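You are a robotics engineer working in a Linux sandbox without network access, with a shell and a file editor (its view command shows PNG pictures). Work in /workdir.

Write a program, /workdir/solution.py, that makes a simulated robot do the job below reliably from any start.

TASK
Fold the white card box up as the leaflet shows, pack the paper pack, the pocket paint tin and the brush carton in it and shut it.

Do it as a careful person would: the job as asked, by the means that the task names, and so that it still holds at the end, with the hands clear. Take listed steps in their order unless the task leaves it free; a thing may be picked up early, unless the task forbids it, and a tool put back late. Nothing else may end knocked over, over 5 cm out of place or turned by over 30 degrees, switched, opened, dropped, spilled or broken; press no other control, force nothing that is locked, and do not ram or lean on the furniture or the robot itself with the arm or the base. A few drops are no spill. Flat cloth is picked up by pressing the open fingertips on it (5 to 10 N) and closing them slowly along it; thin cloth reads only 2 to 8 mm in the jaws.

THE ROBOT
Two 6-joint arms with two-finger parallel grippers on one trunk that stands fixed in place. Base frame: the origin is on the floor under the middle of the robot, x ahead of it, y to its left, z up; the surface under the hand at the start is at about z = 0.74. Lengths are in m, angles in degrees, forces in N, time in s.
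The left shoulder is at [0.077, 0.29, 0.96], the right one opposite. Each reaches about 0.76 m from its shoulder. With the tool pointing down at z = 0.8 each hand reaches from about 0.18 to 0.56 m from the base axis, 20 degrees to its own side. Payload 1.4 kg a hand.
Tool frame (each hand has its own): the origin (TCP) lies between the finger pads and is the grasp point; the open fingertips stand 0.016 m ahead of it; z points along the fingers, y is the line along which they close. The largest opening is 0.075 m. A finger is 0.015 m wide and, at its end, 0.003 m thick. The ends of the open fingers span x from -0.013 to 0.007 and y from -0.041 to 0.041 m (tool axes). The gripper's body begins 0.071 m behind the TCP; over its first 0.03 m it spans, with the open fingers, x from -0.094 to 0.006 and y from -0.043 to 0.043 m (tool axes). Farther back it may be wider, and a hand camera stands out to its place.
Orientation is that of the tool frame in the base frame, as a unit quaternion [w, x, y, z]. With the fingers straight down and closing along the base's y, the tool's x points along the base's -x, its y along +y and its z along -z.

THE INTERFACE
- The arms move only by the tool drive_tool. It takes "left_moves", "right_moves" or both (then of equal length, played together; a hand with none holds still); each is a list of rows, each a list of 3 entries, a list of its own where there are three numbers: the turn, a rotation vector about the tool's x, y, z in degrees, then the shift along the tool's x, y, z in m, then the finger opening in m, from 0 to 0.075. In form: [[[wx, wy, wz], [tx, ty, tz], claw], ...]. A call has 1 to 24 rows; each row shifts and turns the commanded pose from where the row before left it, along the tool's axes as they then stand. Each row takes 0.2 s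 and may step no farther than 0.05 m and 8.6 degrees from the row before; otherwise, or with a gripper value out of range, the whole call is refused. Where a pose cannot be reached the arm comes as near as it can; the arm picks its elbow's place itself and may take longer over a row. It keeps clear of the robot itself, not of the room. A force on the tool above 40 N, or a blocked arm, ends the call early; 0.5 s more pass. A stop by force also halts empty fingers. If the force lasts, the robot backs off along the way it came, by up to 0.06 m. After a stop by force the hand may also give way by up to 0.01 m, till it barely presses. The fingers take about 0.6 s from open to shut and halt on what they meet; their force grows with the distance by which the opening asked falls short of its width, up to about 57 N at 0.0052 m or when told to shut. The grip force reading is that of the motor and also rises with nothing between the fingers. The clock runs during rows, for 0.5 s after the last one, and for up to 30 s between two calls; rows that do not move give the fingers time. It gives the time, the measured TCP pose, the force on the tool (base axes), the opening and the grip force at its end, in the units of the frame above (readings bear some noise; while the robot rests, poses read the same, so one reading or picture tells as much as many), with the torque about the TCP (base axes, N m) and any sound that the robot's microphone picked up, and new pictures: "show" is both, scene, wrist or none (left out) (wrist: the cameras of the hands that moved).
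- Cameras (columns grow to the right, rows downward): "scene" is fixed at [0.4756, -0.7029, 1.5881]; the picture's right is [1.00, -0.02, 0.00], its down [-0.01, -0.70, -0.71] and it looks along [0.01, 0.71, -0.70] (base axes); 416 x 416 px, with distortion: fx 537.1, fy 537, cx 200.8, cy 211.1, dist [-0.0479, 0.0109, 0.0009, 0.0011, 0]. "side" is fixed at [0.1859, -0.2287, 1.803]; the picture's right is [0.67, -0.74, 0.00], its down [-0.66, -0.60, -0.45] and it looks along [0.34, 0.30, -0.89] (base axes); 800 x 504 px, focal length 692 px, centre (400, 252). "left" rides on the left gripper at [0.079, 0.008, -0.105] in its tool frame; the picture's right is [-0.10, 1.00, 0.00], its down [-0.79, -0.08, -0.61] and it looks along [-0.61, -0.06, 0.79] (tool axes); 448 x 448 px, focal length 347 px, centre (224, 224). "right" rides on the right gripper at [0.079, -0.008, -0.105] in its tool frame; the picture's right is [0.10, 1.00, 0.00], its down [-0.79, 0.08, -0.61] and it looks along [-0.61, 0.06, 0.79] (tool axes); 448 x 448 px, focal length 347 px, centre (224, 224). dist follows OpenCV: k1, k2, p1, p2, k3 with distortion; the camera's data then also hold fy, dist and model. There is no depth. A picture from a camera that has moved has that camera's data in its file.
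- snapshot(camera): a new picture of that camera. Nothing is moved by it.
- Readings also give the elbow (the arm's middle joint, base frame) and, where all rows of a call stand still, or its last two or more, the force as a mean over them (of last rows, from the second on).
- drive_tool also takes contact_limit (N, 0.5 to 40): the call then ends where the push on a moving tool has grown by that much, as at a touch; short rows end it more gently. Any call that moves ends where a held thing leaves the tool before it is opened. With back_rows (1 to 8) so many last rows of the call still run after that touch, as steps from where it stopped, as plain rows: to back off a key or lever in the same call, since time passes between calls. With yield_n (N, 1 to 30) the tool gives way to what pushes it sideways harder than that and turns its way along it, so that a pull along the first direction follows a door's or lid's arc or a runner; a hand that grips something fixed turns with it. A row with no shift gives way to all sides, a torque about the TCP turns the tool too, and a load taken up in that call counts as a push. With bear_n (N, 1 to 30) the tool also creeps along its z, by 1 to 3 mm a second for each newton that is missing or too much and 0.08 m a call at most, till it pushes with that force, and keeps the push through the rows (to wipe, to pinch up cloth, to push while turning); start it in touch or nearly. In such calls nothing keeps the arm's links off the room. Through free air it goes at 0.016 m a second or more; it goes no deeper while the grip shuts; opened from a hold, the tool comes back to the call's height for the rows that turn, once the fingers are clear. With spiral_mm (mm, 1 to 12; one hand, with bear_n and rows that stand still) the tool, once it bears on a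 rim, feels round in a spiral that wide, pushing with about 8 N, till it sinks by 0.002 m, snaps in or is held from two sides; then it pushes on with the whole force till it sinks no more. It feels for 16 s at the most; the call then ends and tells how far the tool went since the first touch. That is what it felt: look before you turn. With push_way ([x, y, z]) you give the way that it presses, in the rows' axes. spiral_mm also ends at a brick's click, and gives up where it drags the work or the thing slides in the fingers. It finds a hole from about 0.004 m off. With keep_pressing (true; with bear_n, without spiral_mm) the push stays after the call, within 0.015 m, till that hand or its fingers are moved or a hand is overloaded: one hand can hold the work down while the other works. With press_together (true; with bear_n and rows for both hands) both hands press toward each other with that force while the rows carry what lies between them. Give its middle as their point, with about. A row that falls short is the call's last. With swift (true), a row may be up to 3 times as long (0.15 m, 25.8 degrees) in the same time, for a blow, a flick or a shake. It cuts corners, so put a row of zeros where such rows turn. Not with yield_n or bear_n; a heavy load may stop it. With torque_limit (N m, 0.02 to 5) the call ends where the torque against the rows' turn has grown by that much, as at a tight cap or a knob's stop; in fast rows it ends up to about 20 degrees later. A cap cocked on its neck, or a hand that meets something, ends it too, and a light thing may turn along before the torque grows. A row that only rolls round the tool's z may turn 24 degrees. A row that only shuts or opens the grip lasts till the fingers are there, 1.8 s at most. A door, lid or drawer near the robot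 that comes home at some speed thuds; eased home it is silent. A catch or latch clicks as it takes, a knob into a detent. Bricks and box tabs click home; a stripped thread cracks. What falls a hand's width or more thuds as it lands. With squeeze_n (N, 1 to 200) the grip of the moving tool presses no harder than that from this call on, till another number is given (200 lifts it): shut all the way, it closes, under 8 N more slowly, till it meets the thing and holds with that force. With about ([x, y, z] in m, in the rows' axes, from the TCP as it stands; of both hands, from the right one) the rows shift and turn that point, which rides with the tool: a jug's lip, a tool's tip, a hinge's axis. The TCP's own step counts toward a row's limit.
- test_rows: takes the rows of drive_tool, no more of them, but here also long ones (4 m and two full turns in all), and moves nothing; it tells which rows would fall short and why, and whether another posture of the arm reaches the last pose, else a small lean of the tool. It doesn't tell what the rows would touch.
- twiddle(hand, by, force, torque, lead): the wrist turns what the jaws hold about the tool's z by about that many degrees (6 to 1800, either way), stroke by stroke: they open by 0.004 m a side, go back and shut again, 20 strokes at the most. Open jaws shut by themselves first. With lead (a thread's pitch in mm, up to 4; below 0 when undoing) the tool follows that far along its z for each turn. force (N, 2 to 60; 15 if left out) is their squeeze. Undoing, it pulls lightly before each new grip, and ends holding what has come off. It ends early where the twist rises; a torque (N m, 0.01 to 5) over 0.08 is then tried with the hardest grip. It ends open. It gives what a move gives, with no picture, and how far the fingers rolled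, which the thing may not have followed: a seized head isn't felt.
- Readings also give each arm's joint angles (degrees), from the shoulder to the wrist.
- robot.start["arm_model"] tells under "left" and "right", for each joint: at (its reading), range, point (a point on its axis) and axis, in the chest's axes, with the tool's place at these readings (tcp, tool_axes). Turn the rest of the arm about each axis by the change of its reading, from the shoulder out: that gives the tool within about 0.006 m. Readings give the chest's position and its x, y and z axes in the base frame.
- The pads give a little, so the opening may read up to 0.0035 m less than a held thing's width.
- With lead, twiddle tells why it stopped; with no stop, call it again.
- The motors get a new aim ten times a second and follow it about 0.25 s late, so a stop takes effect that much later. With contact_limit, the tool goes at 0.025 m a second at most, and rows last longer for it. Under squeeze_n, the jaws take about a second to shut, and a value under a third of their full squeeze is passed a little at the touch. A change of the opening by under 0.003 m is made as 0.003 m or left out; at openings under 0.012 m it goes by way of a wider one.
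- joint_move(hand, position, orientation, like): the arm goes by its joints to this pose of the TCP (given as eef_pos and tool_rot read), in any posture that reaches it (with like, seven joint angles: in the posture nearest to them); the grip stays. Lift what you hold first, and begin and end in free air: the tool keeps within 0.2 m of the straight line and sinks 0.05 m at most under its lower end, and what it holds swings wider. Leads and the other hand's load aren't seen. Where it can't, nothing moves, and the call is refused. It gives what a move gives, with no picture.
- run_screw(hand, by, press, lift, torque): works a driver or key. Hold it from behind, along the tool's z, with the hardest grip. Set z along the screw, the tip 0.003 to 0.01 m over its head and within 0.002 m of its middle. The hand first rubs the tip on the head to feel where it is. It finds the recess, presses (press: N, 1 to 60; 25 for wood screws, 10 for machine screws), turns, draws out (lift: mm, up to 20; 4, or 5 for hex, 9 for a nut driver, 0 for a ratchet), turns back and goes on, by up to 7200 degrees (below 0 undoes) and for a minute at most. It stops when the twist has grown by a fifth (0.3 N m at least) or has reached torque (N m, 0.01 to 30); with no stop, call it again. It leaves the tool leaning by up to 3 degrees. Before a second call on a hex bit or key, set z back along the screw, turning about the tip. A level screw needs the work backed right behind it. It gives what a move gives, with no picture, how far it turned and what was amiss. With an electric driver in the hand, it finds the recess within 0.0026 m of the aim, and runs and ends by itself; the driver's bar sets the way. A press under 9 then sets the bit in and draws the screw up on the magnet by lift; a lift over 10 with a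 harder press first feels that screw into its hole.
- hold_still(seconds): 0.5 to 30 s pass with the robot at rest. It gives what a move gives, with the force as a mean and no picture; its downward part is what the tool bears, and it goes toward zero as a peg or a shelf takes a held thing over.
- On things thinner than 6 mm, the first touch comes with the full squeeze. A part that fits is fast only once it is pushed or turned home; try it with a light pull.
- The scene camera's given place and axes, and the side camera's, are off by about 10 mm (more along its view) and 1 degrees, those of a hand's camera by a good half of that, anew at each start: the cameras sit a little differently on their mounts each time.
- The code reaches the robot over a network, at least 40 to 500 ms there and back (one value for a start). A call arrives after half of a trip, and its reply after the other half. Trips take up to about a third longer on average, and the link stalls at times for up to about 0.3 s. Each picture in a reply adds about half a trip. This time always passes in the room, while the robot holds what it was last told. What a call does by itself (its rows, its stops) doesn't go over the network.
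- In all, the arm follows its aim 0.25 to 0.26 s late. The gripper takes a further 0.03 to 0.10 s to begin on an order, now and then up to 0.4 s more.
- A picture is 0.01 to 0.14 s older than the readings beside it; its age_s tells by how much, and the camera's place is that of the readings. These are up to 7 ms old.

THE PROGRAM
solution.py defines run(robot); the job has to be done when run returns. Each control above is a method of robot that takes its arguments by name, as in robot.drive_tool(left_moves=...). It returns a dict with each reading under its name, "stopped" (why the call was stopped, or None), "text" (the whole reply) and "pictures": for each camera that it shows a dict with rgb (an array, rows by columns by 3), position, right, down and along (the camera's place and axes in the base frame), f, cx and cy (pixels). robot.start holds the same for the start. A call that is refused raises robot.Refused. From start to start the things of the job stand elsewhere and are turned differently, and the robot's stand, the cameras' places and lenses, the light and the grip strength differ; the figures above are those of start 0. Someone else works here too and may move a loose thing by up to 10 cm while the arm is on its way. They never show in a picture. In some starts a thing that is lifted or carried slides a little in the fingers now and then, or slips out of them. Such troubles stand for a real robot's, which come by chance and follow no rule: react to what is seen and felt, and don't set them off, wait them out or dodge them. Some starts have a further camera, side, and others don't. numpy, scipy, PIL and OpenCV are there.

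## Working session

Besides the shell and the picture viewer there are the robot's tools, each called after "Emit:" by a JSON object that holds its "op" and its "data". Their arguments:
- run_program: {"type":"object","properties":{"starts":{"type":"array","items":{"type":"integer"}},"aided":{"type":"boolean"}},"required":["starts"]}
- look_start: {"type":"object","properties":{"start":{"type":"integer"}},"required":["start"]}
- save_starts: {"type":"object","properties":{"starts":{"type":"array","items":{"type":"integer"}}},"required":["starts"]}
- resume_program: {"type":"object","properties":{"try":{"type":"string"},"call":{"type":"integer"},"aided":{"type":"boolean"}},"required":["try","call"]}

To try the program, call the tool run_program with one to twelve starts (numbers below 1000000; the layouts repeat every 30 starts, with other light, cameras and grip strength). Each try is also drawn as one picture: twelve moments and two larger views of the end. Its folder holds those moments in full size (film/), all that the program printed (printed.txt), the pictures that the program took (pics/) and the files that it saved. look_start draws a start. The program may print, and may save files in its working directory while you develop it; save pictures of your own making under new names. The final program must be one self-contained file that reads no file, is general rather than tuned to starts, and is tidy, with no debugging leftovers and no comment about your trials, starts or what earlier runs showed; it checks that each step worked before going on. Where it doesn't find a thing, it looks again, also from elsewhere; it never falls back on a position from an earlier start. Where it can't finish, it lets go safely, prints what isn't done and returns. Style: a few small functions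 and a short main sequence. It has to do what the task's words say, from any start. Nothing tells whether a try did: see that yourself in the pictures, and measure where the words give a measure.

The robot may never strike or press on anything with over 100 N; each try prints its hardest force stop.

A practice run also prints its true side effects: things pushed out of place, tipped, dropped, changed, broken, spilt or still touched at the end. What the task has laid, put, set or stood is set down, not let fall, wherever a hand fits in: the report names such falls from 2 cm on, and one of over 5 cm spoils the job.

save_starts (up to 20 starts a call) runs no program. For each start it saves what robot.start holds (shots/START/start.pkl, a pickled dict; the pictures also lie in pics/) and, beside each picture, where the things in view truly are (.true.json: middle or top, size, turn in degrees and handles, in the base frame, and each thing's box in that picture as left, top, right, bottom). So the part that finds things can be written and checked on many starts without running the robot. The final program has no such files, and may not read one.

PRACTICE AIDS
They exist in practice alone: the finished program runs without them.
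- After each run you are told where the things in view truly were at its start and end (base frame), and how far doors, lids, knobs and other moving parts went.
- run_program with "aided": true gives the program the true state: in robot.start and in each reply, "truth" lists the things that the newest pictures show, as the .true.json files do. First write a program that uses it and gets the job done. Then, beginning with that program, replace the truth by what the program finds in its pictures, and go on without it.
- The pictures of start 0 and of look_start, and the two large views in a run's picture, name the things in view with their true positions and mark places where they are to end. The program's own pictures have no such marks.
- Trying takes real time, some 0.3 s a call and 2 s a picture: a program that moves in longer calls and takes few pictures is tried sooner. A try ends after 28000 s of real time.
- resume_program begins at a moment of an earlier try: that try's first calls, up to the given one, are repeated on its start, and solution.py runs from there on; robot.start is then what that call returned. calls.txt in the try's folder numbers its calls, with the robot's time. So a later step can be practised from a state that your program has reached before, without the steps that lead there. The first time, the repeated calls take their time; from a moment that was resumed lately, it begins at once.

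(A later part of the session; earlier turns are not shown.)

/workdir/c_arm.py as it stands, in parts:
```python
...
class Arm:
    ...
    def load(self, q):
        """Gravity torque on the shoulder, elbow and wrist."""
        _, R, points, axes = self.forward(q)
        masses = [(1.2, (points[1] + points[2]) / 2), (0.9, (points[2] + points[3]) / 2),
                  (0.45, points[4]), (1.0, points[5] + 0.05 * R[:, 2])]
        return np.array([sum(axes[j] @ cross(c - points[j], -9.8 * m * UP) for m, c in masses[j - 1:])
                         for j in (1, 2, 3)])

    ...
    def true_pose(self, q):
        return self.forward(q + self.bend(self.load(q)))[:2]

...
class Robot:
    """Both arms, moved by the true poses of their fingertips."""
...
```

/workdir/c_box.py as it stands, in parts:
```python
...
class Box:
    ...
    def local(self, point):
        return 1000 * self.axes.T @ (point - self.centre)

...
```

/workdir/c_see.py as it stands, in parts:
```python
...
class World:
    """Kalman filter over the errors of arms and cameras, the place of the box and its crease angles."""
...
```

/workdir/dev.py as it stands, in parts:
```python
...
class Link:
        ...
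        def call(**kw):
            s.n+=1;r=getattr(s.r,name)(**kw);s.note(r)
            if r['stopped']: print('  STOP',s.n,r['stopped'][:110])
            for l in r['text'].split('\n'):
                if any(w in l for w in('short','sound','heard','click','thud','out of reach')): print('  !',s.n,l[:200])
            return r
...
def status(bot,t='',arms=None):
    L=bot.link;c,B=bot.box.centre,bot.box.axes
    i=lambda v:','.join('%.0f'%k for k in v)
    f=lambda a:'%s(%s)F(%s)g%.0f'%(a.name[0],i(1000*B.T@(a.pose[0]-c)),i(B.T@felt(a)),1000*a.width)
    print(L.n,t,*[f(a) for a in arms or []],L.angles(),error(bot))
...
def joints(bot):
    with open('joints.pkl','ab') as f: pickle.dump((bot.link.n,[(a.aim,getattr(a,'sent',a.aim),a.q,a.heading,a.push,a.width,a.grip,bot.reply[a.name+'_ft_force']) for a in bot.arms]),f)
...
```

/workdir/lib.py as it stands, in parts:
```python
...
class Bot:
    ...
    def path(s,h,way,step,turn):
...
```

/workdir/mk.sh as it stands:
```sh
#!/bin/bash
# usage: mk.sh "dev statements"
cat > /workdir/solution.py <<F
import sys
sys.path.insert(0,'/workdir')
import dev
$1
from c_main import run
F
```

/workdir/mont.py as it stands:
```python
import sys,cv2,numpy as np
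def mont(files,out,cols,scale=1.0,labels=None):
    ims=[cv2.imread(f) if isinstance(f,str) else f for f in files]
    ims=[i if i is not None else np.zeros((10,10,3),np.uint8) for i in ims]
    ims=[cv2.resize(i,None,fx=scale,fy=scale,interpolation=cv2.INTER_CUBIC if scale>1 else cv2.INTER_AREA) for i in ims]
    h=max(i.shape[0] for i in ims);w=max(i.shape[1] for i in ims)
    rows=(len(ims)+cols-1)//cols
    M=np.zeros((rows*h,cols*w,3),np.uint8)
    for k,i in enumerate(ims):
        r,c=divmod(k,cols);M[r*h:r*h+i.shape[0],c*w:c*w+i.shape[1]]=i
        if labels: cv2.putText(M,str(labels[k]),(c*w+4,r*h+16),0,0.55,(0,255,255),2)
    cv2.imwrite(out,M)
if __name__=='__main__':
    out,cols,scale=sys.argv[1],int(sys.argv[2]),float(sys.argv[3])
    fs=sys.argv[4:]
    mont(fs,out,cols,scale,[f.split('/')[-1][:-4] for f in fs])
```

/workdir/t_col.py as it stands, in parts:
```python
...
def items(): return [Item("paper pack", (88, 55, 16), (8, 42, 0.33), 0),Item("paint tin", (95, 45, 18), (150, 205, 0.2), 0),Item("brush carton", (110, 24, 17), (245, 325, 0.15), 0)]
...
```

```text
truly, at the start (base frame, m): white card box middle [0.443, 0.182, 0.741], turned 10.0 degrees; paper pack middle [0.426, -0.094, 0.748], turned -82.0 degrees; white card box inside top [0.442, 0.183, 0.743], turned 10.0 degrees; pocket paint tin middle [0.323, -0.041, 0.749], turned -122.0 degrees; brush carton middle [0.584, -0.065, 0.748], turned 116.0 degrees; white card box left side middle [0.333, 0.162, 0.741], turned to 0.0 degrees (shut 90.0, open 0.0); white card box left back ear middle [0.315, 0.262, 0.741], turned to 0.0 degrees (shut 90.0, open 0.0); white card box back wall middle [0.425, 0.282, 0.741], turned to -0.0 degrees (shut 90.0, open 0.0); white card box left front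 ear middle [0.351, 0.061, 0.741], turned to -0.0 degrees (shut 90.0, open 0.0); white card box front wall middle [0.46, 0.081, 0.741], turned to -0.0 degrees (shut 90.0, open 0.0); white card box left lid wing middle [0.308, 0.362, 0.741], turned to 0.0 degrees (shut 90.0, open 0.0); white card box wall top middle [0.465, 0.053, 0.741], turned to -0.0 degrees (shut 90.0, open 0.0); white card box lid middle [0.408, 0.377, 0.741], turned to 0.0 degrees (shut 90.0, open 0.0); white card box inner wall middle [0.47, 0.026, 0.741], turned to 0.0 degrees (shut 90.0, open 0.0); white card box right side middle [0.553, 0.201, 0.741], turned to 0.0 degrees (shut 90.0, open 0.0); white card box right back ear middle [0.535, 0.301, 0.741], turned to 0.0 degrees (shut 90.0, open 0.0)
truly, at the end (base frame, m): white card box middle [0.411, 0.164, 0.741], turned 0.0 degrees; white card box inside top [0.411, 0.166, 0.743], turned 0.0 degrees; pocket paint tin middle [0.388, 0.14, 0.752], turned -179.0 degrees; brush carton middle [0.46, 0.167, 0.751], turned -89.0 degrees; white card box left back ear middle [0.352, 0.237, 0.767], turned to 91.0 degrees (shut 90.0, open 0.0); white card box back wall middle [0.41, 0.242, 0.767], turned to 87.8 degrees (shut 90.0, open 0.0); white card box left lid wing middle [0.329, 0.169, 0.769], turned to 90.1 degrees (shut 90.0, open 0.0); white card box left side middle [0.324, 0.164, 0.767], turned to 89.7 degrees (shut 90.0, open 0.0); white card box lid middle [0.41, 0.171, 0.788], turned to 94.7 degrees (shut 90.0, open 0.0); white card box right back ear middle [0.469, 0.237, 0.767], turned to 91.0 degrees (shut 90.0, open 0.0); white page block middle [0.484, 0.716, 0.801], turned 0.0 degrees; blue divider middle [0.49, 0.761, 0.801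], turned 0.0 degrees
truly, parts that move: white card box left side turns from 90 (shut) to 0 (open) degrees: 0 at the start, 0 to 138.1 on the way, 89.7 at the end; white card box left back ear turns from 90 (shut) to 0 (open) degrees: 0 at the start, -7.4 to 159.7 on the way, 91 at the end; white card box back wall turns from 90 (shut) to 0 (open) degrees: -0 at the start, -1.2 to 90.5 on the way, 87.8 at the end; white card box left front ear turns from 90 (shut) to 0 (open) degrees: -0 at the start, -7.4 to 154.1 on the way, 89.6 at the end; white card box front wall turns from 90 (shut) to 0 (open) degrees: -0 at the start, -0.9 to 90.8 on the way, 89.5 at the end; white card box left lid wing turns from 90 (shut) to 0 (open) degrees: 0 at the start, 0 to 155.8 on the way, 90.1 at the end; white card box wall top turns from 90 (shut) to 0 (open) degrees: -0 at the start, -0.1 to 93.8 on the way, 93.6 at the end; white card box lid turns from 90 (shut) to 0 (open) degrees: 0 at the start, -1.5 to 94.9 on the way, 94.7 at the end

start 279: the program ran to its end; ended at 1293 s after 654 calls; force stops 0; side effects: none; picture: runs/131_start279/film.png
truly, at the start (base frame, m): white card box middle [0.425, 0.239, 0.741], turned 24.0 degrees; paper pack middle [0.473, -0.033, 0.748], turned -101.0 degrees; white card box inside top [0.425, 0.24, 0.743], turned 24.0 degrees; pocket paint tin middle [0.459, -0.133, 0.749], turned -178.0 degrees; brush carton middle [0.588, -0.001, 0.748], turned 91.0 degrees; white card box left side middle [0.323, 0.193, 0.741], turned to 0.0 degrees (shut 90.0, open 0.0); white card box left front ear middle [0.365, 0.1, 0.741], turned to -0.0 degrees (shut 90.0, open 0.0); white card box left back ear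 middle [0.282, 0.286, 0.741], turned to 0.0 degrees (shut 90.0, open 0.0); white card box front wall middle [0.467, 0.146, 0.741], turned to -0.0 degrees (shut 90.0, open 0.0); white card box back wall middle [0.384, 0.332, 0.741], turned to -0.0 degrees (shut 90.0, open 0.0); white card box inner wall middle [0.49, 0.094, 0.741], turned to 0.0 degrees (shut 90.0, open 0.0); white card box wall top middle [0.478, 0.12, 0.741], turned to -0.0 degrees (shut 90.0, open 0.0); white card box left lid wing middle [0.251, 0.381, 0.741], turned to 0.0 degrees (shut 90.0, open 0.0); white card box lid middle [0.344, 0.42, 0.741], turned to 0.0 degrees (shut 90.0, open 0.0); white card box right side middle [0.527, 0.284, 0.741], turned to -0.0 degrees (shut 90.0, open 0.0); white card box right front ear middle [0.569, 0.191, 0.741], turned to -0.0 degrees (shut 90.0, open 0.0)
truly, at the end (base frame, m): white card box middle [0.4, 0.155, 0.741], turned 2.0 degrees; paper pack middle [0.375, 0.19, 0.751], turned -178.0 degrees; white card box inside top [0.4, 0.157, 0.743], turned 2.0 degrees; pocket paint tin middle [0.379, 0.131, 0.752], turned -178.0 degrees; brush carton middle [0.449, 0.162, 0.751], turned -87.0 degrees; white card box left back ear middle [0.339, 0.227, 0.767], turned to 89.6 degrees (shut 90.0, open 0.0); brass thumb nut middle [0.319, 0.75, 0.746], turned -90.0 degrees; white card box back wall middle [0.398, 0.232, 0.767], turned to 89.4 degrees (shut 90.0, open 0.0); white card box left lid wing middle [0.318, 0.156, 0.769], turned to 87.9 degrees (shut 90.0, open 0.0); white card box left side middle [0.314, 0.152, 0.767], turned to 89.5 degrees (shut 90.0, open 0.0); white page block middle [0.484, 0.716, 0.801], turned 0.0 degrees; white card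 box right back ear middle [0.457, 0.231, 0.767], turned to 89.6 degrees (shut 90.0, open 0.0); white card box lid middle [0.4, 0.161, 0.788], turned to 93.1 degrees (shut 90.0, open 0.0); brass thumb nut middle [0.319, 0.81, 0.746], turned -90.0 degrees; blue divider middle [0.49, 0.761, 0.801], turned 0.0 degrees
truly, parts that move: white card box left side turns from 90 (shut) to 0 (open) degrees: 0 at the start, 0 to 137.4 on the way, 89.5 at the end; white card box left front ear turns from 90 (shut) to 0 (open) degrees: -0 at the start, -5.9 to 153.9 on the way, 89.6 at the end; white card box left back ear turns from 90 (shut) to 0 (open) degrees: 0 at the start, -5.8 to 160.2 on the way, 89.6 at the end; white card box front wall turns from 90 (shut) to 0 (open) degrees: -0 at the start, -1.2 to 90.7 on the way, 89.5 at the end; white card box back wall turns from 90 (shut) to 0 (open) degrees: -0 at the start, -1.2 to 90.5 on the way, 89.4 at the end; white card box inner wall turns from 90 (shut) to 0 (open) degrees: 0 at the start, 0 to 124.6 on the way, 88.3 at the end; white card box wall top turns from 90 (shut) to 0 (open) degrees: -0 at the start, -0.1 to 92.3 on the way, 92 at the end; white card box left lid wing turns from 90 (shut) to 0 (open) degrees: 0 at the start, 0 to 151.8 on the way, 87.9 at the end

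start 280: the program ran to its end; ended at 1360 s after 613 calls; force stops 1, the hardest at 40 N; side effects: none; picture: runs/131_start280/film.png
truly, at the start (base frame, m): white card box middle [0.391, 0.192, 0.741], turned -25.0 degrees; paper pack middle [0.427, -0.098, 0.748], turned -151.0 degrees; white card box inside top [0.392, 0.194, 0.743], turned -25.0 degrees; pocket paint tin middle [0.3, -0.127, 0.749], turned -124.0 degrees; brush carton middle [0.561, -0.11, 0.748], turned 144.0 degrees; white card box left side middle [0.29, 0.239, 0.741], turned to -0.0 degrees (shut 90.0, open 0.0); white card box back wall middle [0.434, 0.285, 0.741], turned to -0.0 degrees (shut 90.0, open 0.0); white card box left back ear middle [0.333, 0.331, 0.741], turned to 0.0 degrees (shut 90.0, open 0.0); white card box front wall middle [0.349, 0.1, 0.741], turned to -0.0 degrees (shut 90.0, open 0.0); white card box left front ear middle [0.247, 0.146, 0.741], turned to -0.0 degrees (shut 90.0, open 0.0); white card box right side middle [0.493, 0.145, 0.741], turned to 0.0 degrees (shut 90.0, open 0.0); white card box wall top middle [0.337, 0.074, 0.741], turned to -0.0 degrees (shut 90.0, open 0.0); white card box right back ear middle [0.535, 0.237, 0.741], turned to 0.0 degrees (shut 90.0, open 0.0); white card box inner wall middle [0.325, 0.049, 0.741], turned to 0.0 degrees (shut 90.0, open 0.0); white card box lid middle [0.474, 0.372, 0.741], turned to 0.0 degrees (shut 90.0, open 0.0); white card box right front ear middle [0.45, 0.052, 0.741], turned to -0.0 degrees (shut 90.0, open 0.0)
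truly, at the end (base frame, m): white card box middle [0.392, 0.163, 0.741], turned 1.0 degrees; paper pack middle [0.367, 0.199, 0.751], turned -180.0 degrees; white card box inside top [0.392, 0.165, 0.743], turned 1.0 degrees; pocket paint tin middle [0.368, 0.138, 0.752], turned -178.0 degrees; brush carton middle [0.443, 0.174, 0.751], turned 92.0 degrees; brass thumb nut middle [0.319, 0.7, 0.746], turned -90.0 degrees; white card box left back ear middle [0.332, 0.236, 0.767], turned to 89.5 degrees (shut 90.0, open 0.0); white card box back wall middle [0.39, 0.24, 0.767], turned to 88.9 degrees (shut 90.0, open 0.0); white card box left lid wing middle [0.309, 0.165, 0.769], turned to 87.9 degrees (shut 90.0, open 0.0); white page block middle [0.484, 0.666, 0.801], turned 0.0 degrees; white card box left side middle [0.305, 0.162, 0.767], turned to 89.6 degrees (shut 90.0, open 0.0); white card box right back ear middle [0.449, 0.238, 0.767], turned to 89.5 degrees (shut 90.0, open 0.0); white card box lid middle [0.392, 0.169, 0.788], turned to 93.7 degrees (shut 90.0, open 0.0); blue divider middle [0.49, 0.711, 0.801], turned 0.0 degrees; slotted block middle [0.484, 0.71, 0.753], turned -90.0 degrees; brown page block middle [0.484, 0.754, 0.801], turned 0.0 degrees
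truly, parts that move: white card box left side turns from 90 (shut) to 0 (open) degrees: -0 at the start, -0 to 138.8 on the way, 89.6 at the end; white card box back wall turns from 90 (shut) to 0 (open) degrees: -0 at the start, -1.3 to 90.5 on the way, 88.9 at the end; white card box left back ear turns from 90 (shut) to 0 (open) degrees: 0 at the start, -8.8 to 160.3 on the way, 89.5 at the end; white card box front wall turns from 90 (shut) to 0 (open) degrees: -0 at the start, -1.3 to 91.1 on the way, 89.5 at the end; white card box left front ear turns from 90 (shut) to 0 (open) degrees: -0 at the start, -8.8 to 154 on the way, 89.6 at the end; white card box right side turns from 90 (shut) to 0 (open) degrees: 0 at the start, 0 to 140.6 on the way, 89.6 at the end; white card box wall top turns from 90 (shut) to 0 (open) degrees: -0 at the start, -0.2 to 92.5 on the way, 92.3 at the end; white card box right back ear turns from 90 (shut) to 0 (open) degrees: 0 at the start, -12.6 to 165.8 on the way, 89.5 at the end
```

```bash
cd /workdir; sed -n '/pack the paint/,$p' runs/131_start274/log.txt | cut -c1-150 | head -32; echo ......; sed -n '/shut the box/,$p' runs/131_start276/log.txt | cut -c1-190 | head -50
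```

```text
== pack the paint tin t=1095 real=1395 saved at 554
557 paint tin found 234 -198 129 score 1.18 
559 paint tin found 234 -198 129 score 1.37 
   floor 1.9
562 picked gf12 r(-165,-385,10)F(0,-1,1)g18  
565 paint tin NOT FOUND 234 -198 129 score 0.49 
575 paint tin NOT FOUND 258 -236 132 score 0.50 
Trouble: the paint tin is not to be seen
597 see at 401 191 0  
605 paint tin NOT FOUND 258 -236 132 score 0.49 
Trouble: the paint tin is not to be seen
627 see at 401 191 0  
635 paint tin NOT FOUND 258 -234 132 score 0.50 
Trouble: the paint tin is not to be seen
Not done: pack the paint tin, pack the brush carton, shut the box, press the front edge home
......
== shut the box t=1064 real=1323 saved at 562
567 see at 402 189 -2 [0.5 0.9] 
569 clamp r(-61,-75,24)F(-0,-1,-5)g9  
570 carried r(-55,-109,24)F(0,-2,-5)g9  
573 see at 404 159 0 [0.6 0.8] 
574 pinched l(80,232,20)F(1,0,-5)g2  
575 lifted l(86,159,135)F(-2,-3,2)g2  
582 corner l(17,38,178)F(-0,0,-4)g43  
587 notch l(21,59,62)F(1,-2,-2)g59 r(7,-122,119)F(1,3,-3)g0  
saved at 587
   lid 162.5 0.23481369
Trouble: the flap is not to be seen
599 see back 11/nan lid 39/nan at 416 107 3  
602 see L 90/nan at 386 61 -19 [0.6 0.7] 
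  STOP 603 stopped in row 10 (left hand): the force on the tool passed its limit at 41 N (the readings are from after the
  STOP 604 stopped in row 11 (left hand): the force on the tool passed its limit at 44 N (the readings are from after the
605 pinched 23 gf56 l(-4,55,129)F(0,-0,-0)g6  
606 carried l(-17,119,130)F(1,5,-4)g6  
609 see L 74/nan at 410 140 -1 [0. 0.] 
Trouble: the box is not to be seen
620 see at 410 140 -1 [0. 0.] 
Trouble: the box is not to be seen
Not done: shut the box, press the front edge home
```

```bash
cd /workdir && cat sm2.py; python3 sm2.py 131 | cut -c1-220 | head -40
```

```text
import sys,re,glob
for d in sorted(glob.glob('runs/%s_*'%sys.argv[1])):
    print('##',d[5:]);cur='';shown=None
    for l in open(d+'/log.txt').read().split('\n'):
        if l.startswith('=='): m=re.match(r'== (.*) t=(\d+) real=(\d+) saved at (\d+)',l);cur='@%s %s'%(m[4],m[1])
        elif re.search(r'Trouble|Not done|STOP(?!.*left the tool)|  ! (?!.*heard: click)|NOT FOUND|Traceback|Error|at limit.* 0\.00[3-9]',l):
            if shown!=cur: print(cur);shown=cur
            print('    ',l.strip()[:130])
    t=open(d+'/printed.txt').read().strip()
    if t: print(t[-700:])
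## 131_start267
@549 pack the brush carton
     559 brush carton NOT FOUND 551 -175 27 score 0.28
     576 brush carton NOT FOUND 553 -177 27 score 0.28
## 131_start270
## 131_start271
## 131_start272
## 131_start273
## 131_start274
@554 pack the paint tin
     565 paint tin NOT FOUND 234 -198 129 score 0.49
     575 paint tin NOT FOUND 258 -236 132 score 0.50
     Trouble: the paint tin is not to be seen
     605 paint tin NOT FOUND 258 -236 132 score 0.49
     Trouble: the paint tin is not to be seen
     635 paint tin NOT FOUND 258 -234 132 score 0.50
     Trouble: the paint tin is not to be seen
     Not done: pack the paint tin, pack the brush carton, shut the box, press the front edge home
## 131_start275
@16 make room for folding
     at limit right [ 1. 78. 22. 86. 90.  3.] 0.0049
     at limit right [ 1. 76. 22. 86. 90.  3.] 0.0065
     Trouble: the right hand does not reach there
## 131_start276
@562 shut the box
     Trouble: the flap is not to be seen
     STOP 603 stopped in row 10 (left hand): the force on the tool passed its limit at 41 N (the readings are from after the
     STOP 604 stopped in row 11 (left hand): the force on the tool passed its limit at 44 N (the readings are from after the
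     Trouble: the box is not to be seen
     Trouble: the box is not to be seen
     Not done: shut the box, press the front edge home
## 131_start277
## 131_start278
## 131_start279
## 131_start280
@189 fold the right front ear
     STOP 204 stopped in row 3 (left hand): the force on the tool passed its limit at 40 N (the readings are from after the
```

```bash
cd /workdir && cat > pic.py <<'E'
"""pic.py run call... -> picture files of these snapshot calls"""
import sys,glob,re
d='runs/'+sys.argv[1]
calls=[l.split() for l in open(d+'/calls.txt')]
snaps=[int(c[0]) for c in calls if c[-1]=='snapshot' or 'snapshot' in c]
files=sorted([f for f in glob.glob(d+'/pics/*.png') if not f.split('/')[-1].startswith('000')],key=lambda f:int(f.split('/')[-1].split('_')[0]))
m=dict(zip(snaps[::-1],files[::-1]))
print(*[m[int(k)] for k in sys.argv[2:] if int(k) in m])
E
python3 mont.py /tmp/a.png 3 1 $(python3 pic.py 131_start274 557 559 565) $(python3 pic.py 131_start276 588 599 601)
```

```text
(no output)
```

View /tmp/a.png

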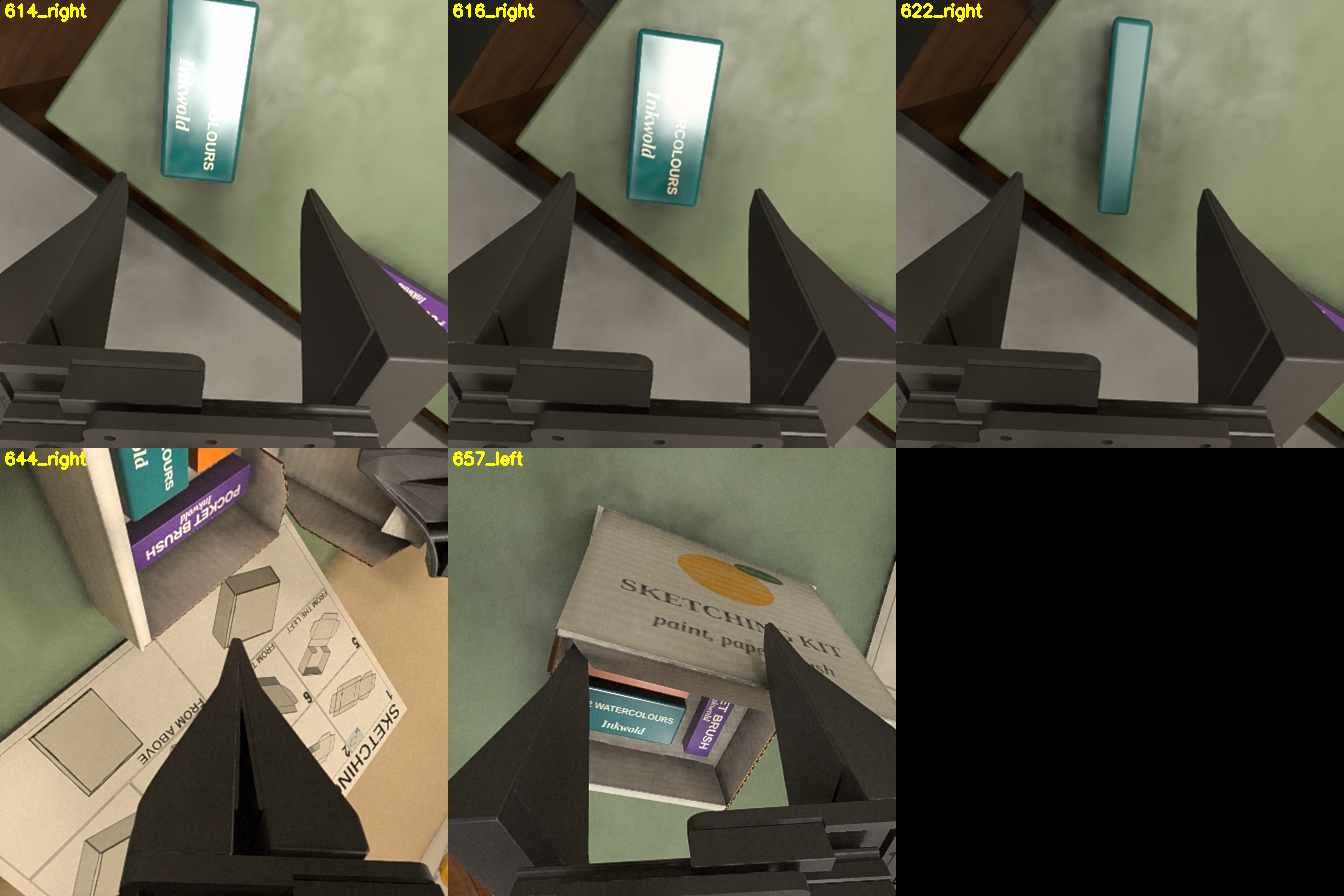

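```bash
cd /workdir && cat t_trace.py; cat > t_trace2.py <<'E'
import c_main,c_lid,dev
from c_lid import *
orig=Robot.play
def play(self,tracks,**k):
    if not getattr(self,'tracing',0): return orig(self,tracks,**k)
    n=max(map(len,tracks.values()))
    for i in range(0,n,6):
        ok=orig(self,{a:t[i:i+6] or t[-1:] for a,t in tracks.items()},**k)
        dev.status(self,'..',list(tracks))
        if not ok: return ok
    return True
def shot(self,tracks,**k):
    ok=orig(self,tracks,**k)
    if getattr(self,'tracing',0): self.link.snapshot(camera='scene');self.link.snapshot(camera='side');dev.status(self,'..',list(tracks))
    return ok
Robot.play=shot
u=c_lid.unclamp
def unclamp(bot): bot.tracing=1;u(bot)
c_lid.unclamp=unclamp
E
./mk.sh "dev.RESUME=('131_start276',562);dev.ONCE=True;dev.UNTIL='shut';import t_trace2"; sed -n '/^class World/,/^def table_corner/p' c_see.py | head -200
```

```text
import dev,sys
old=dev.Link.note
def note(s,r):
    old(s,r)
    t=s.truth.get('top',{}).get('now');
    if t is not None and abs(t-s.__dict__.get('last',0))>0.15:
        s.last=t;f=sys._getframe();names=[]
        while f: names.append('%s:%d'%(f.f_code.co_name,f.f_lineno));f=f.f_back
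        print('   TOP',s.n,t,s.truth['inner']['now'],s.truth['front']['now'],'g%.1f gf%.0f'%(1000*r.get('right_grip_width',0),r.get('right_grip_force',0)),names[3:6])
dev.Link.note=note
class World:
    """Kalman filter over the errors of arms and cameras, the place of the box and its crease angles."""

    PARTS = {"left": slice(0, 21), "right": slice(21, 42), "scene": slice(42, 48), "side": slice(48, 54)}
    PLACE, ANGLES = slice(54, 57), slice(57, 57 + len(NAMES))

    def __init__(self, robot):
        self.robot = robot
        fixed = [0.8, 0.8, 0.8, 8, 8, 15]
        spread = np.r_[Arm.SPREAD, Arm.SPREAD, fixed, fixed, 30, 30, 5, np.full(len(NAMES), 0.01)]
        self.state, self.cover = np.zeros(len(spread)), np.diag(spread ** 2)
        self.publish(self.state)

    def publish(self, state):
        self.state = state
        self.box = Box(state[self.PLACE], state[self.ANGLES])
        for arm in self.robot.arms:
            arm.error = state[self.PARTS[arm.name]]

    def reset(self, indices, values, spread):
        """Forget what is known about some numbers of the state."""
        indices, state = np.arange(len(self.state))[indices], self.state.copy()
        self.cover[indices, :] = self.cover[:, indices] = 0
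        self.cover[indices, indices], state[indices] = np.square(spread), values
        self.publish(state)

    def loosen(self, distance, degrees):
        """The box may have slid, and its folds may have shifted."""
        spread = np.zeros(len(self.state))
        spread[self.PLACE], spread[self.ANGLES] = (distance, distance, degrees), 1.5 * (self.box.angles > 8)
        self.cover = self.cover + np.diag(spread ** 2)

    def expect(self, name, angle, spread=4.0):
        self.reset([self.ANGLES.start + NAMES.index(name)], angle, spread)

    def linearise(self, picture, state, unsure=()):
        """Visible edge points of the box in a picture, and how their pixels change with the state."""
        box, part = Box(state[self.PLACE], state[self.ANGLES]), self.PARTS[picture.name]
        spins, shifts = picture.calibrate(state[part])
        points, along, owners, free = box.edges(picture, unsure)
        motion = np.zeros((len(points), len(state), 3))
        motion[:, part] = -shifts - cross(spins[None], (points - picture.position)[:, None])
        motion[:, self.ANGLES] = np.radians(cross(box.hinges[None], points[:, None] - box.pivots))
        motion[:, self.ANGLES] *= BLANK.carries.T[owners][..., None]
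        motion[:, self.PLACE] = np.eye(3) / 1000
        motion[:, self.PLACE.stop - 1] = motion[:, self.ANGLES.start]
        depth = np.linalg.norm(points - picture.position, axis=1)
        noise = np.hypot(1.8, 0.0012 * picture.focal[0] / depth) * np.where(free, 1.0, 1.5)
        return (*picture.normals(points, along), free, noise, picture.slopes(points) @ motion.transpose(0, 2, 1))

    def search(self, picture, unsure):
        """The state that fits best on a coarse grid over the three least certain directions."""
        pixels, normals, free, _, J = (part[::2] for part in self.linearise(picture, self.state, unsure))
        root = np.linalg.cholesky(self.cover)
        _, sizes, ways = np.linalg.svd(J.reshape(-1, len(root)) @ root / np.sqrt(len(pixels)), full_matrices=False)
        if sizes[0] < 2:
            return self.state
        pitch = max(2.0, np.prod(sizes[:3]) ** (1 / 3) / 3.5)
        grid = np.stack(np.meshgrid(*[np.arange(-int(3 * size / pitch), int(3 * size / pitch) + 1) * pitch / size
                                      for size in sizes[:3]]), axis=-1).reshape(-1, 3)
        grid = grid[np.sum(grid ** 2, axis=1) < 10]
        moves = root @ ways[:3].T
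        match = -np.sum(lookup(picture.gradient(0.7 * pitch), pixels + np.einsum("nik,gk->gni", J @ moves, grid))
                        * normals, axis=-1)
        score = np.where(free, match * np.abs(match), 0.4 * match ** 2).sum(1) - 0.5 * np.sum(grid ** 2, axis=1)
        return self.state + moves @ grid[np.argmax(score)]

    def observe(self, picture, unsure=()):
        """Fit the box's edges to a picture; gives the share of its outline that was found."""
        if picture.arm:
            first = self.PARTS[picture.name].start
            self.reset(slice(first + 6, first + 12), 0.0, Arm.SPREAD[6:12])
        if len(self.linearise(picture, self.state, unsure)[0]) < 25:
            return 0.0
        state, known = self.search(picture, unsure), np.linalg.inv(self.cover)
        for reach in (12, 8, 6, 4, 3, 2.5):
            reach *= 1.0 if picture.arm else 0.6
            pixels, normals, free, noise, J = self.linearise(picture, state, unsure)
            offsets, found = picture.nearest_edges(pixels, normals, free, reach)
            J, step = np.einsum("ni,nik->nk", normals, J), np.zeros(len(state))
            for _ in range(4):
                misses = np.where(found, offsets, 99) - J @ step
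                weights = found / (noise * (1 + (misses / (0.3 * reach + 0.3)) ** 2)) ** 2
                total = known + J.T @ (J * weights[:, None])
                step = np.linalg.solve(total, J.T @ (weights * offsets * found) + known @ (self.state - state))
            state = state + step
        share = np.sum(free & (np.abs(misses) < 1.5)) / max(np.sum(free), 15)
        surprise = (state - self.state) @ known @ (state - self.state)
        if share > 0.4 and surprise < 80:
            self.cover = np.linalg.inv(total)
            self.cover = (self.cover + self.cover.T) / 2
            self.publish(state)
            return share
        return 0.0

    def relocate(self, pictures, unsure):
        """Fit the box's place, searching farther afield until the pictures agree with it."""
        state, cover, fits = self.state, self.cover, []
        for (*slid, turned), order in itertools.product(((7, 1.5, 0), (20, 5, 0), (45, 10, 0), (45, 8, 25), (45, 8, -25)), (1, -1)):
            self.cover = cover.copy()
            self.publish(state + turned * (np.arange(len(state)) == self.PLACE.stop - 1))
            self.loosen(*slid)
            shares = [self.observe(picture, unsure) for picture in pictures[::order]][::order]
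            score = self.match(pictures, [{}], unsure)[0] + 10 * shares[0] if any(shares) else -np.inf
            fits.append((score, -len(fits), self.state, self.cover, shares))
            if max(fits)[4][0] > (0.75 if len(fits) < 6 else 0.55) and min(max(fits)[4]) > 0.45:
                break
        _, _, state, self.cover, shares = max(fits)
        self.publish(state)
        return shares

    def match(self, pictures, choices, unsure=()):
        """How well the pictures agree with each choice of crease angles."""
        scores = np.zeros(len(choices))
        for picture in pictures:
            picture.calibrate(self.state[self.PARTS[picture.name]])
            gradient = picture.gradient(2.2 if picture.arm else 1.2)
            for k, choice in enumerate(choices):
                box = Box(self.state[self.PLACE], [choice.get(name, self.box[name]) for name in NAMES])
                points, along, _, free = box.edges(picture, unsure)
                if len(points):
                    pixels, normals = picture.normals(points, along)
                    fit = -np.sum(lookup(gradient, pixels) * normals, axis=1)
                    scores[k] += np.where(free, np.maximum(fit, 0) ** 2 - 0.4, 0.6 * (fit ** 2 - 0.12)).sum()
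        return scores

    def doubtful(self):
        return [name for name, variance in zip(NAMES, np.diag(self.cover)[self.ANGLES]) if variance > 120]

    def scan(self, pictures, name, unsure=()):
        """Find the angle of a crease, trusting the pictures more than what was expected."""
        index, angles = self.ANGLES.start + NAMES.index(name), np.r_[0:54:3, 54:122:1.5]
        surprise = (angles - self.state[index]) ** 2 / (self.cover[index, index] + 1)
        scores = self.match(pictures, [{name: angle} for angle in angles], unsure) - 4 * np.log1p(surprise / 4)
        self.expect(name, angles[np.argmax(scores)], 3.0)

    def observe_fingertips(self, pictures):
        """Tie a hand's camera to its fingertips."""
        picture, seen = pictures[0], fingertips(pictures)
        last = self.PARTS[picture.name].stop

        def pixels(error):
            picture.axes, picture.position = picture.mount(error)
            return picture.project(APEX).ravel()

        error = self.state[last - 6:last]
        H = np.zeros((4, len(self.state)))
        H[:, last - 6:last] = np.array([(pixels(error + 0.01 * e) - pixels(error)) / 0.01 for e in np.eye(6)]).T
        gain = self.cover @ H.T @ np.linalg.inv(H @ self.cover @ H.T + 0.5 * np.eye(4))
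        self.cover = self.cover - gain @ H @ self.cover
        self.publish(self.state + gain @ (seen.ravel() - pixels(error)))

    def find_blank(self, pictures):
        """Look for the flat blank all over the table."""
        cell, half = 0.004, 82
        grid = np.stack(np.meshgrid(np.arange(-0.1, 1.0, cell), np.arange(-0.55, 0.8, cell), [TABLE + CARD],
                                    indexing="ij"), axis=-1)[:, :, 0]
        slopes = []
        for picture in pictures:
            picture.calibrate(self.state[self.PARTS[picture.name]])
            view = cv2.remap(picture.white, picture.project(grid).astype(np.float32), None, cv2.INTER_LINEAR)
            view = cv2.GaussianBlur(view, (0, 0), 1.3)
            slope = np.dstack([cv2.Sobel(view, -1, 0, 1), cv2.Sobel(view, -1, 1, 0)]) / 8
            slope /= np.maximum(np.linalg.norm(slope, axis=2, keepdims=True), 0.06)
            slopes.append(slope * picture.sees(grid.reshape(-1, 3)).reshape(grid.shape[:2])[..., None])
        outer = BLANK.panel_at(BLANK.points + 0.006 * BLANK.normals) < 0
        best = (-np.inf,)
        for angle in range(-180, 180, 3):
            cells = np.rint(BLANK.points[outer] @ yaw(angle)[:2].T / cell).astype(int) + half
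            pattern = np.zeros((2 * half + 1, 2 * half + 1, 2), np.float32)
            np.add.at(pattern, tuple(cells.T), -BLANK.normals[outer] @ yaw(angle)[:2].T)
            scores = [cv2.matchTemplate(slope, pattern, cv2.TM_CCORR) for slope in slopes]
            score = sum(0.2 * s + 0.8 * cv2.dilate(s, np.ones((7, 7))) for s in scores)
            i, j = np.unravel_index(score.argmax(), score.shape)
            best = max(best, (score[i, j], *1000 * grid[i + half, j + half, :2], angle))
        self.reset(self.PLACE, best[1:], [20, 20, 3])
        return sum(self.observe(picture) for picture in pictures) > 0


def table_corner(pictures):
```

Emit:
{"op": "resume_program", "data": {"try": "131_start276", "call": 562, "aided": true}}

```text
start 276: the program ran to its end; ended at 1180 s after 76 calls; force stops 0; side effects: none; picture: runs/132_start276/film.png
truly, at the start (base frame, m): white card box middle [0.404, 0.084, 0.741], turned 2.0 degrees; paper pack middle [0.381, -0.217, 0.748], turned 167.0 degrees; white card box inside top [0.404, 0.086, 0.743], turned 2.0 degrees; pocket paint tin middle [0.246, -0.172, 0.749], turned -12.0 degrees; brush carton middle [0.505, -0.221, 0.748], turned 44.0 degrees; white card box inner wall middle [0.41, -0.074, 0.741], turned to -0.0 degrees (shut 90.0, open 0.0); white card box left side middle [0.292, 0.079, 0.741], turned to 0.0 degrees (shut 90.0, open 0.0); white card box wall top middle [0.409, -0.046, 0.741], turned to -0.0 degrees (shut 90.0, open 0.0); white card box left front ear middle [0.297, -0.023, 0.741], turned to -0.0 degrees (shut 90.0, open 0.0); white card box left back ear middle [0.288, 0.18, 0.741], turned to 0.0 degrees (shut 90.0, open 0.0); white card box front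 wall middle [0.408, -0.018, 0.741], turned to -0.0 degrees (shut 90.0, open 0.0); white card box back wall middle [0.4, 0.186, 0.741], turned to -0.0 degrees (shut 90.0, open 0.0); white card box left lid wing middle [0.294, 0.281, 0.741], turned to 0.0 degrees (shut 90.0, open 0.0); white card box right front ear middle [0.519, -0.014, 0.741], turned to -0.0 degrees (shut 90.0, open 0.0); white card box lid middle [0.395, 0.282, 0.741], turned to 0.0 degrees (shut 90.0, open 0.0); white card box right side middle [0.515, 0.089, 0.741], turned to 0.0 degrees (shut 90.0, open 0.0)
truly, at the end (base frame, m): white card box middle [0.416, 0.154, 0.741], turned 0.0 degrees; paper pack middle [0.392, 0.19, 0.751], turned 180.0 degrees; white card box inside top [0.416, 0.156, 0.743], turned 0.0 degrees; pocket paint tin middle [0.392, 0.129, 0.752], turned 0.0 degrees; brush carton middle [0.465, 0.159, 0.751], turned -90.0 degrees; white card box wall top middle [0.416, 0.081, 0.792], turned to 83.4 degrees (shut 90.0, open 0.0); white card box front wall middle [0.416, 0.077, 0.767], turned to 89.5 degrees (shut 90.0, open 0.0); white card box inner wall middle [0.416, 0.084, 0.768], turned to 95.8 degrees (shut 90.0, open 0.0); white card box lid flap middle [0.416, 0.089, 0.764], turned to 85.1 degrees (shut 90.0, open 0.0); white card box right front ear middle [0.473, 0.08, 0.767], turned to 89.6 degrees (shut 90.0, open 0.0); white card box lid middle [0.416, 0.161, 0.788], turned to 94.6 degrees (shut 90.0, open 0.0); white card box left side middle [0.329, 0.154, 0.767], turned to 89.7 degrees (shut 90.0, open 0.0); white card box left lid wing middle [0.333, 0.159, 0.769], turned to 88.0 degrees (shut 90.0, open 0.0); white card box right lid wing middle [0.499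, 0.158, 0.769], turned to 88.5 degrees (shut 90.0, open 0.0); white card box right side middle [0.503, 0.154, 0.767], turned to 89.6 degrees (shut 90.0, open 0.0); white card box left back ear middle [0.358, 0.227, 0.767], turned to 90.2 degrees (shut 90.0, open 0.0)
truly, parts that move: white card box inner wall turns from 90 (shut) to 0 (open) degrees: -0 at the start, -0 to 122.6 on the way, 95.8 at the end; white card box left side turns from 90 (shut) to 0 (open) degrees: 0 at the start, 0 to 135.7 on the way, 89.7 at the end; white card box wall top turns from 90 (shut) to 0 (open) degrees: -0 at the start, -0.1 to 88.5 on the way, 83.4 at the end; white card box left front ear turns from 90 (shut) to 0 (open) degrees: -0 at the start, -2.5 to 153.6 on the way, 89.6 at the end; white card box left back ear turns from 90 (shut) to 0 (open) degrees: 0 at the start, -2.5 to 160.3 on the way, 90.2 at the end; white card box front wall turns from 90 (shut) to 0 (open) degrees: -0 at the start, -2.8 to 90.9 on the way, 89.5 at the end; white card box back wall turns from 90 (shut) to 0 (open) degrees: -0 at the start, -1.2 to 90.5 on the way, 88 at the end; white card box left lid wing turns from 90 (shut) to 0 (open) degrees: 0 at the start, 0 to 151.7 on the way, 88 at the end
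```

```bash
cd /workdir && head -24 runs/132_start276/log.txt | cut -c1-150; echo; grep -h -A1 "^[0-9]* corner" runs/13[01]_start*/log.txt | grep -v '^--' | cut -d' ' -f3-4 | paste - - | cut -c1-110; ls runs/131_start276/film; sed -n '580,588p' runs/131_start276/calls.txt | tr '\n' ';'; python3 - <<'E'
import pickle,sys,numpy as np
sys.path.insert(0,'/workdir')
from c_lid import *
for run in ('131_start276','132_start276'):
    A,extra,I,truth,x,P=pickle.load(open(f'runs/131_start276/state_587.pkl','rb'))
    arms=[]
    for d in A: a=Arm.__new__(Arm);a.__dict__.update(d);arms.append(a)
    box=Box(x[World.PLACE],x[World.ANGLES])
    f=open(f'runs/{run}/joints.pkl','rb')
    while 1:
        try: n,J=pickle.load(f)
        except EOFError: break
        if 581<=n<=(587 if run[2]=='1' else 594): print(n,*[(np.round(box.local(a.true_pose(j[2])[0])),np.round(box.local(a.true_pose(j[0])[0])),round(1000*j[5]),j[6]) for a,j in zip(arms[:1],J)])
E
```

```text
== shut the box t=1064 real=1011 saved at 562
567 see at 402 189 -2 [0.5 0.9] | 15 0 -1 t0
569 clamp r(-61,-74,24)F(-0,-1,-6)g9 LW=88 flap=59 | 15 -2 0 t0
570 carried r(-55,-109,24)F(0,-3,-5)g9  | 14 -31 2 t3
573 see at 403 159 0 [0.5 0.8] | 13 -2 -0 t3
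574 pinched l(80,231,20)F(1,0,-5)g2  | 13 -2 -0 t3
575 lifted l(86,158,134)F(-2,-3,2)g2 lid=23 | 15 -7 -1 t4
582 corner l(16,38,178)F(-0,0,-3)g43 LB=89 flap=82 | 15 -9 -0 t1
      back? -1 lid 22 flap 82 LW 88 RW 89
585 .. r(-59,-202,98)F(-1,-3,4)g0 back=80 flap=85 | 14 -10 -0 t0
589 .. l(14,62,67)F(1,1,-1)g75 RB=90 back=90 flap=59 lid=48 | 14 -10 -0 t0
592 .. l(14,55,58)F(0,-1,-1)g60 lid=55 | 14 -10 -0 t0
595 .. r(7,-122,119)F(1,3,-3)g0  | 14 -10 -0 t0
595 notch l(14,55,58)F(0,-1,-1)g60 r(7,-122,119)F(1,3,-3)g0  | 14 -10 -0 t0
      back 90 lid 55 flap 59 LW 88 RW 89
saved at 595
   lid 147.5 1.6516254
599 .. r(4,-76,122)F(1,2,-1)g0  | 14 -10 -0 t0
602 .. r(5,-73,108)F(2,5,-4)g0 l(14,54,57)F(0,-1,-1)g60 flap=76 lid=58 | 14 -10 -0 t0
602 push l(14,54,57)F(0,-1,-1)g60 r(5,-73,108)F(2,5,-4)g0  | 14 -10 -0 t0
605 .. r(4,-68,88)F(1,4,-3)g0 l(13,53,55)F(-0,-1,0)g60 back=85 flap=79 lid=71 | 14 -6 -0 t0
605 push l(13,53,55)F(-0,-1,0)g60 r(4,-68,88)F(1,4,-3)g0  | 14 -6 -0 t0
608 .. r(3,-62,80)F(1,5,-3)g0 l(13,53,55)F(-0,-1,-0)g60 flap=97 | 14 -5 -0 t0
608 push l(13,53,55)F(-0,-1,-0)g60 r(3,-62,80)F(1,5,-3)g0  | 14 -5 -0 t0

l(17,37,177)F(-0,1,-4)g43 	l(17,53,56)F(0,0,-0)g60 r(9,-120,118)F(0,1,-1)g0
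l(16,40,176)F(0,-1,-5)g43 	l(13,57,57)F(1,-2,-3)g60 r(9,-120,119)F(1,2,-2)g0
l(19,39,179)F(-0,-0,-5)g43 	l(16,54,59)F(1,-1,-1)g60 r(9,-121,118)F(0,2,-2)g0
l(17,38,182)F(1,-1,-6)g43 	l(15,55,58)F(1,-1,-2)g60 r(11,-120,119)F(1,2,-2)g0
l(17,37,177)F(-0,1,-4)g43 	l(16,53,57)F(0,0,-1)g60 r(8,-119,119)F(0,1,-1)g0
l(17,36,178)F(-1,2,-2)g43 	l(18,54,58)F(-0,1,0)g60 r(10,-119,118)F(0,1,-1)g0
l(18,36,178)F(-1,1,-4)g43 	l(16,53,55)F(-0,1,-0)g60 r(10,-122,117)F(0,2,-3)g0
l(16,39,176)F(-0,-0,-4)g43 	l(14,56,57)F(1,-1,-1)g60 r(12,-121,119)F(1,3,-3)g0
l(18,36,177)F(-1,1,-4)g43 	l(16,52,56)F(-0,1,0)g60 r(8,-120,118)F(1,2,-2)g0
l(18,37,178)F(-0,1,-4)g43 	l(16,54,57)F(0,0,-0)g60 r(10,-120,118)F(1,2,-3)g0
l(18,38,177)F(-0,-0,-5)g43 	l(16,56,55)F(1,-2,-2)g60 r(11,-124,119)F(2,5,-5)g0
l(18,38,177)F(-1,-0,-5)g43 	l(15,54,54)F(0,-0,-0)g60 r(10,-123,119)F(2,4,-3)g0
l(17,38,178)F(-0,0,-4)g43 	l(21,59,62)F(1,-2,-2)g59 r(7,-122,119)F(1,3,-3)g0
l(19,38,178)F(-0,0,-4)g43 	l(20,53,56)F(0,-0,-1)g60 r(9,-121,118)F(1,2,-2)g0
l(18,39,180)F(0,-1,-6)g43 	l(16,56,56)F(1,-1,-2)g60 r(12,-122,120)F(2,4,-4)g0
l(18,39,178)F(0,-1,-5)g43 	l(17,55,57)F(1,-1,-2)g60 r(9,-122,121)F(2,4,-4)g0
l(18,39,179)F(-0,-1,-5)g43 	l(18,56,59)F(1,-2,-3)g60 r(9,-122,118)F(1,2,-3)g0
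00_0s.png
01_48s.png
02_89s.png
03_132s.png
04_188s.png
05_298s.png
06_421s.png
07_616s.png
08_725s.png
09_899s.png
10_1053s.png
11_1215s.png
580 1117.1 s drive_tool;581 1120.2 s drive_tool;582 1122.0 s drive_tool;583 1127.5 s drive_tool;584 1133.1 s drive_tool;585 1135.6 s drive_tool;586 1137.6 s drive_tool;587 1140.3 s drive_tool;588 1140.4 s snapshot;581 (array([ 17.,  36., 187.]), array([ 20.,  39., 187.]), 48, 0.2)
582 (array([ 17.,  38., 178.]), array([ 20.,  40., 179.]), 43, 1.1)
583 (array([ 16.,  41., 175.]), array([ 20.,  40., 179.]), 43, 1.2)
584 (array([ 28.,   5., 126.]), array([ 20.,  17., 105.]), 75, 0.1)
585 (array([22., 61., 71.]), array([20., 64., 69.]), 75, 0.4)
586 (array([21., 59., 61.]), array([20., 55., 59.]), 59, 1.9)
587 (array([21., 59., 62.]), array([20., 55., 59.]), 59, 2.0)
581 (array([ 16.,  35., 187.]), array([ 19.,  38., 187.]), 48, 0.2)
582 (array([ 15.,  37., 178.]), array([ 19.,  39., 179.]), 43, 1.2)
583 (array([ 15.,  39., 176.]), array([ 19.,  39., 179.]), 43, 0.7)
586 (array([ 15.,  13., 102.]), array([ 19.,  16., 106.]), 75, 0.0)
587 (array([14., 62., 68.]), array([19., 63., 69.]), 75, 0.0)
590 (array([14., 54., 59.]), array([19., 55., 60.]), 60, 0.4)
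593 (array([14., 54., 58.]), array([19., 55., 60.]), 60, 0.1)
```

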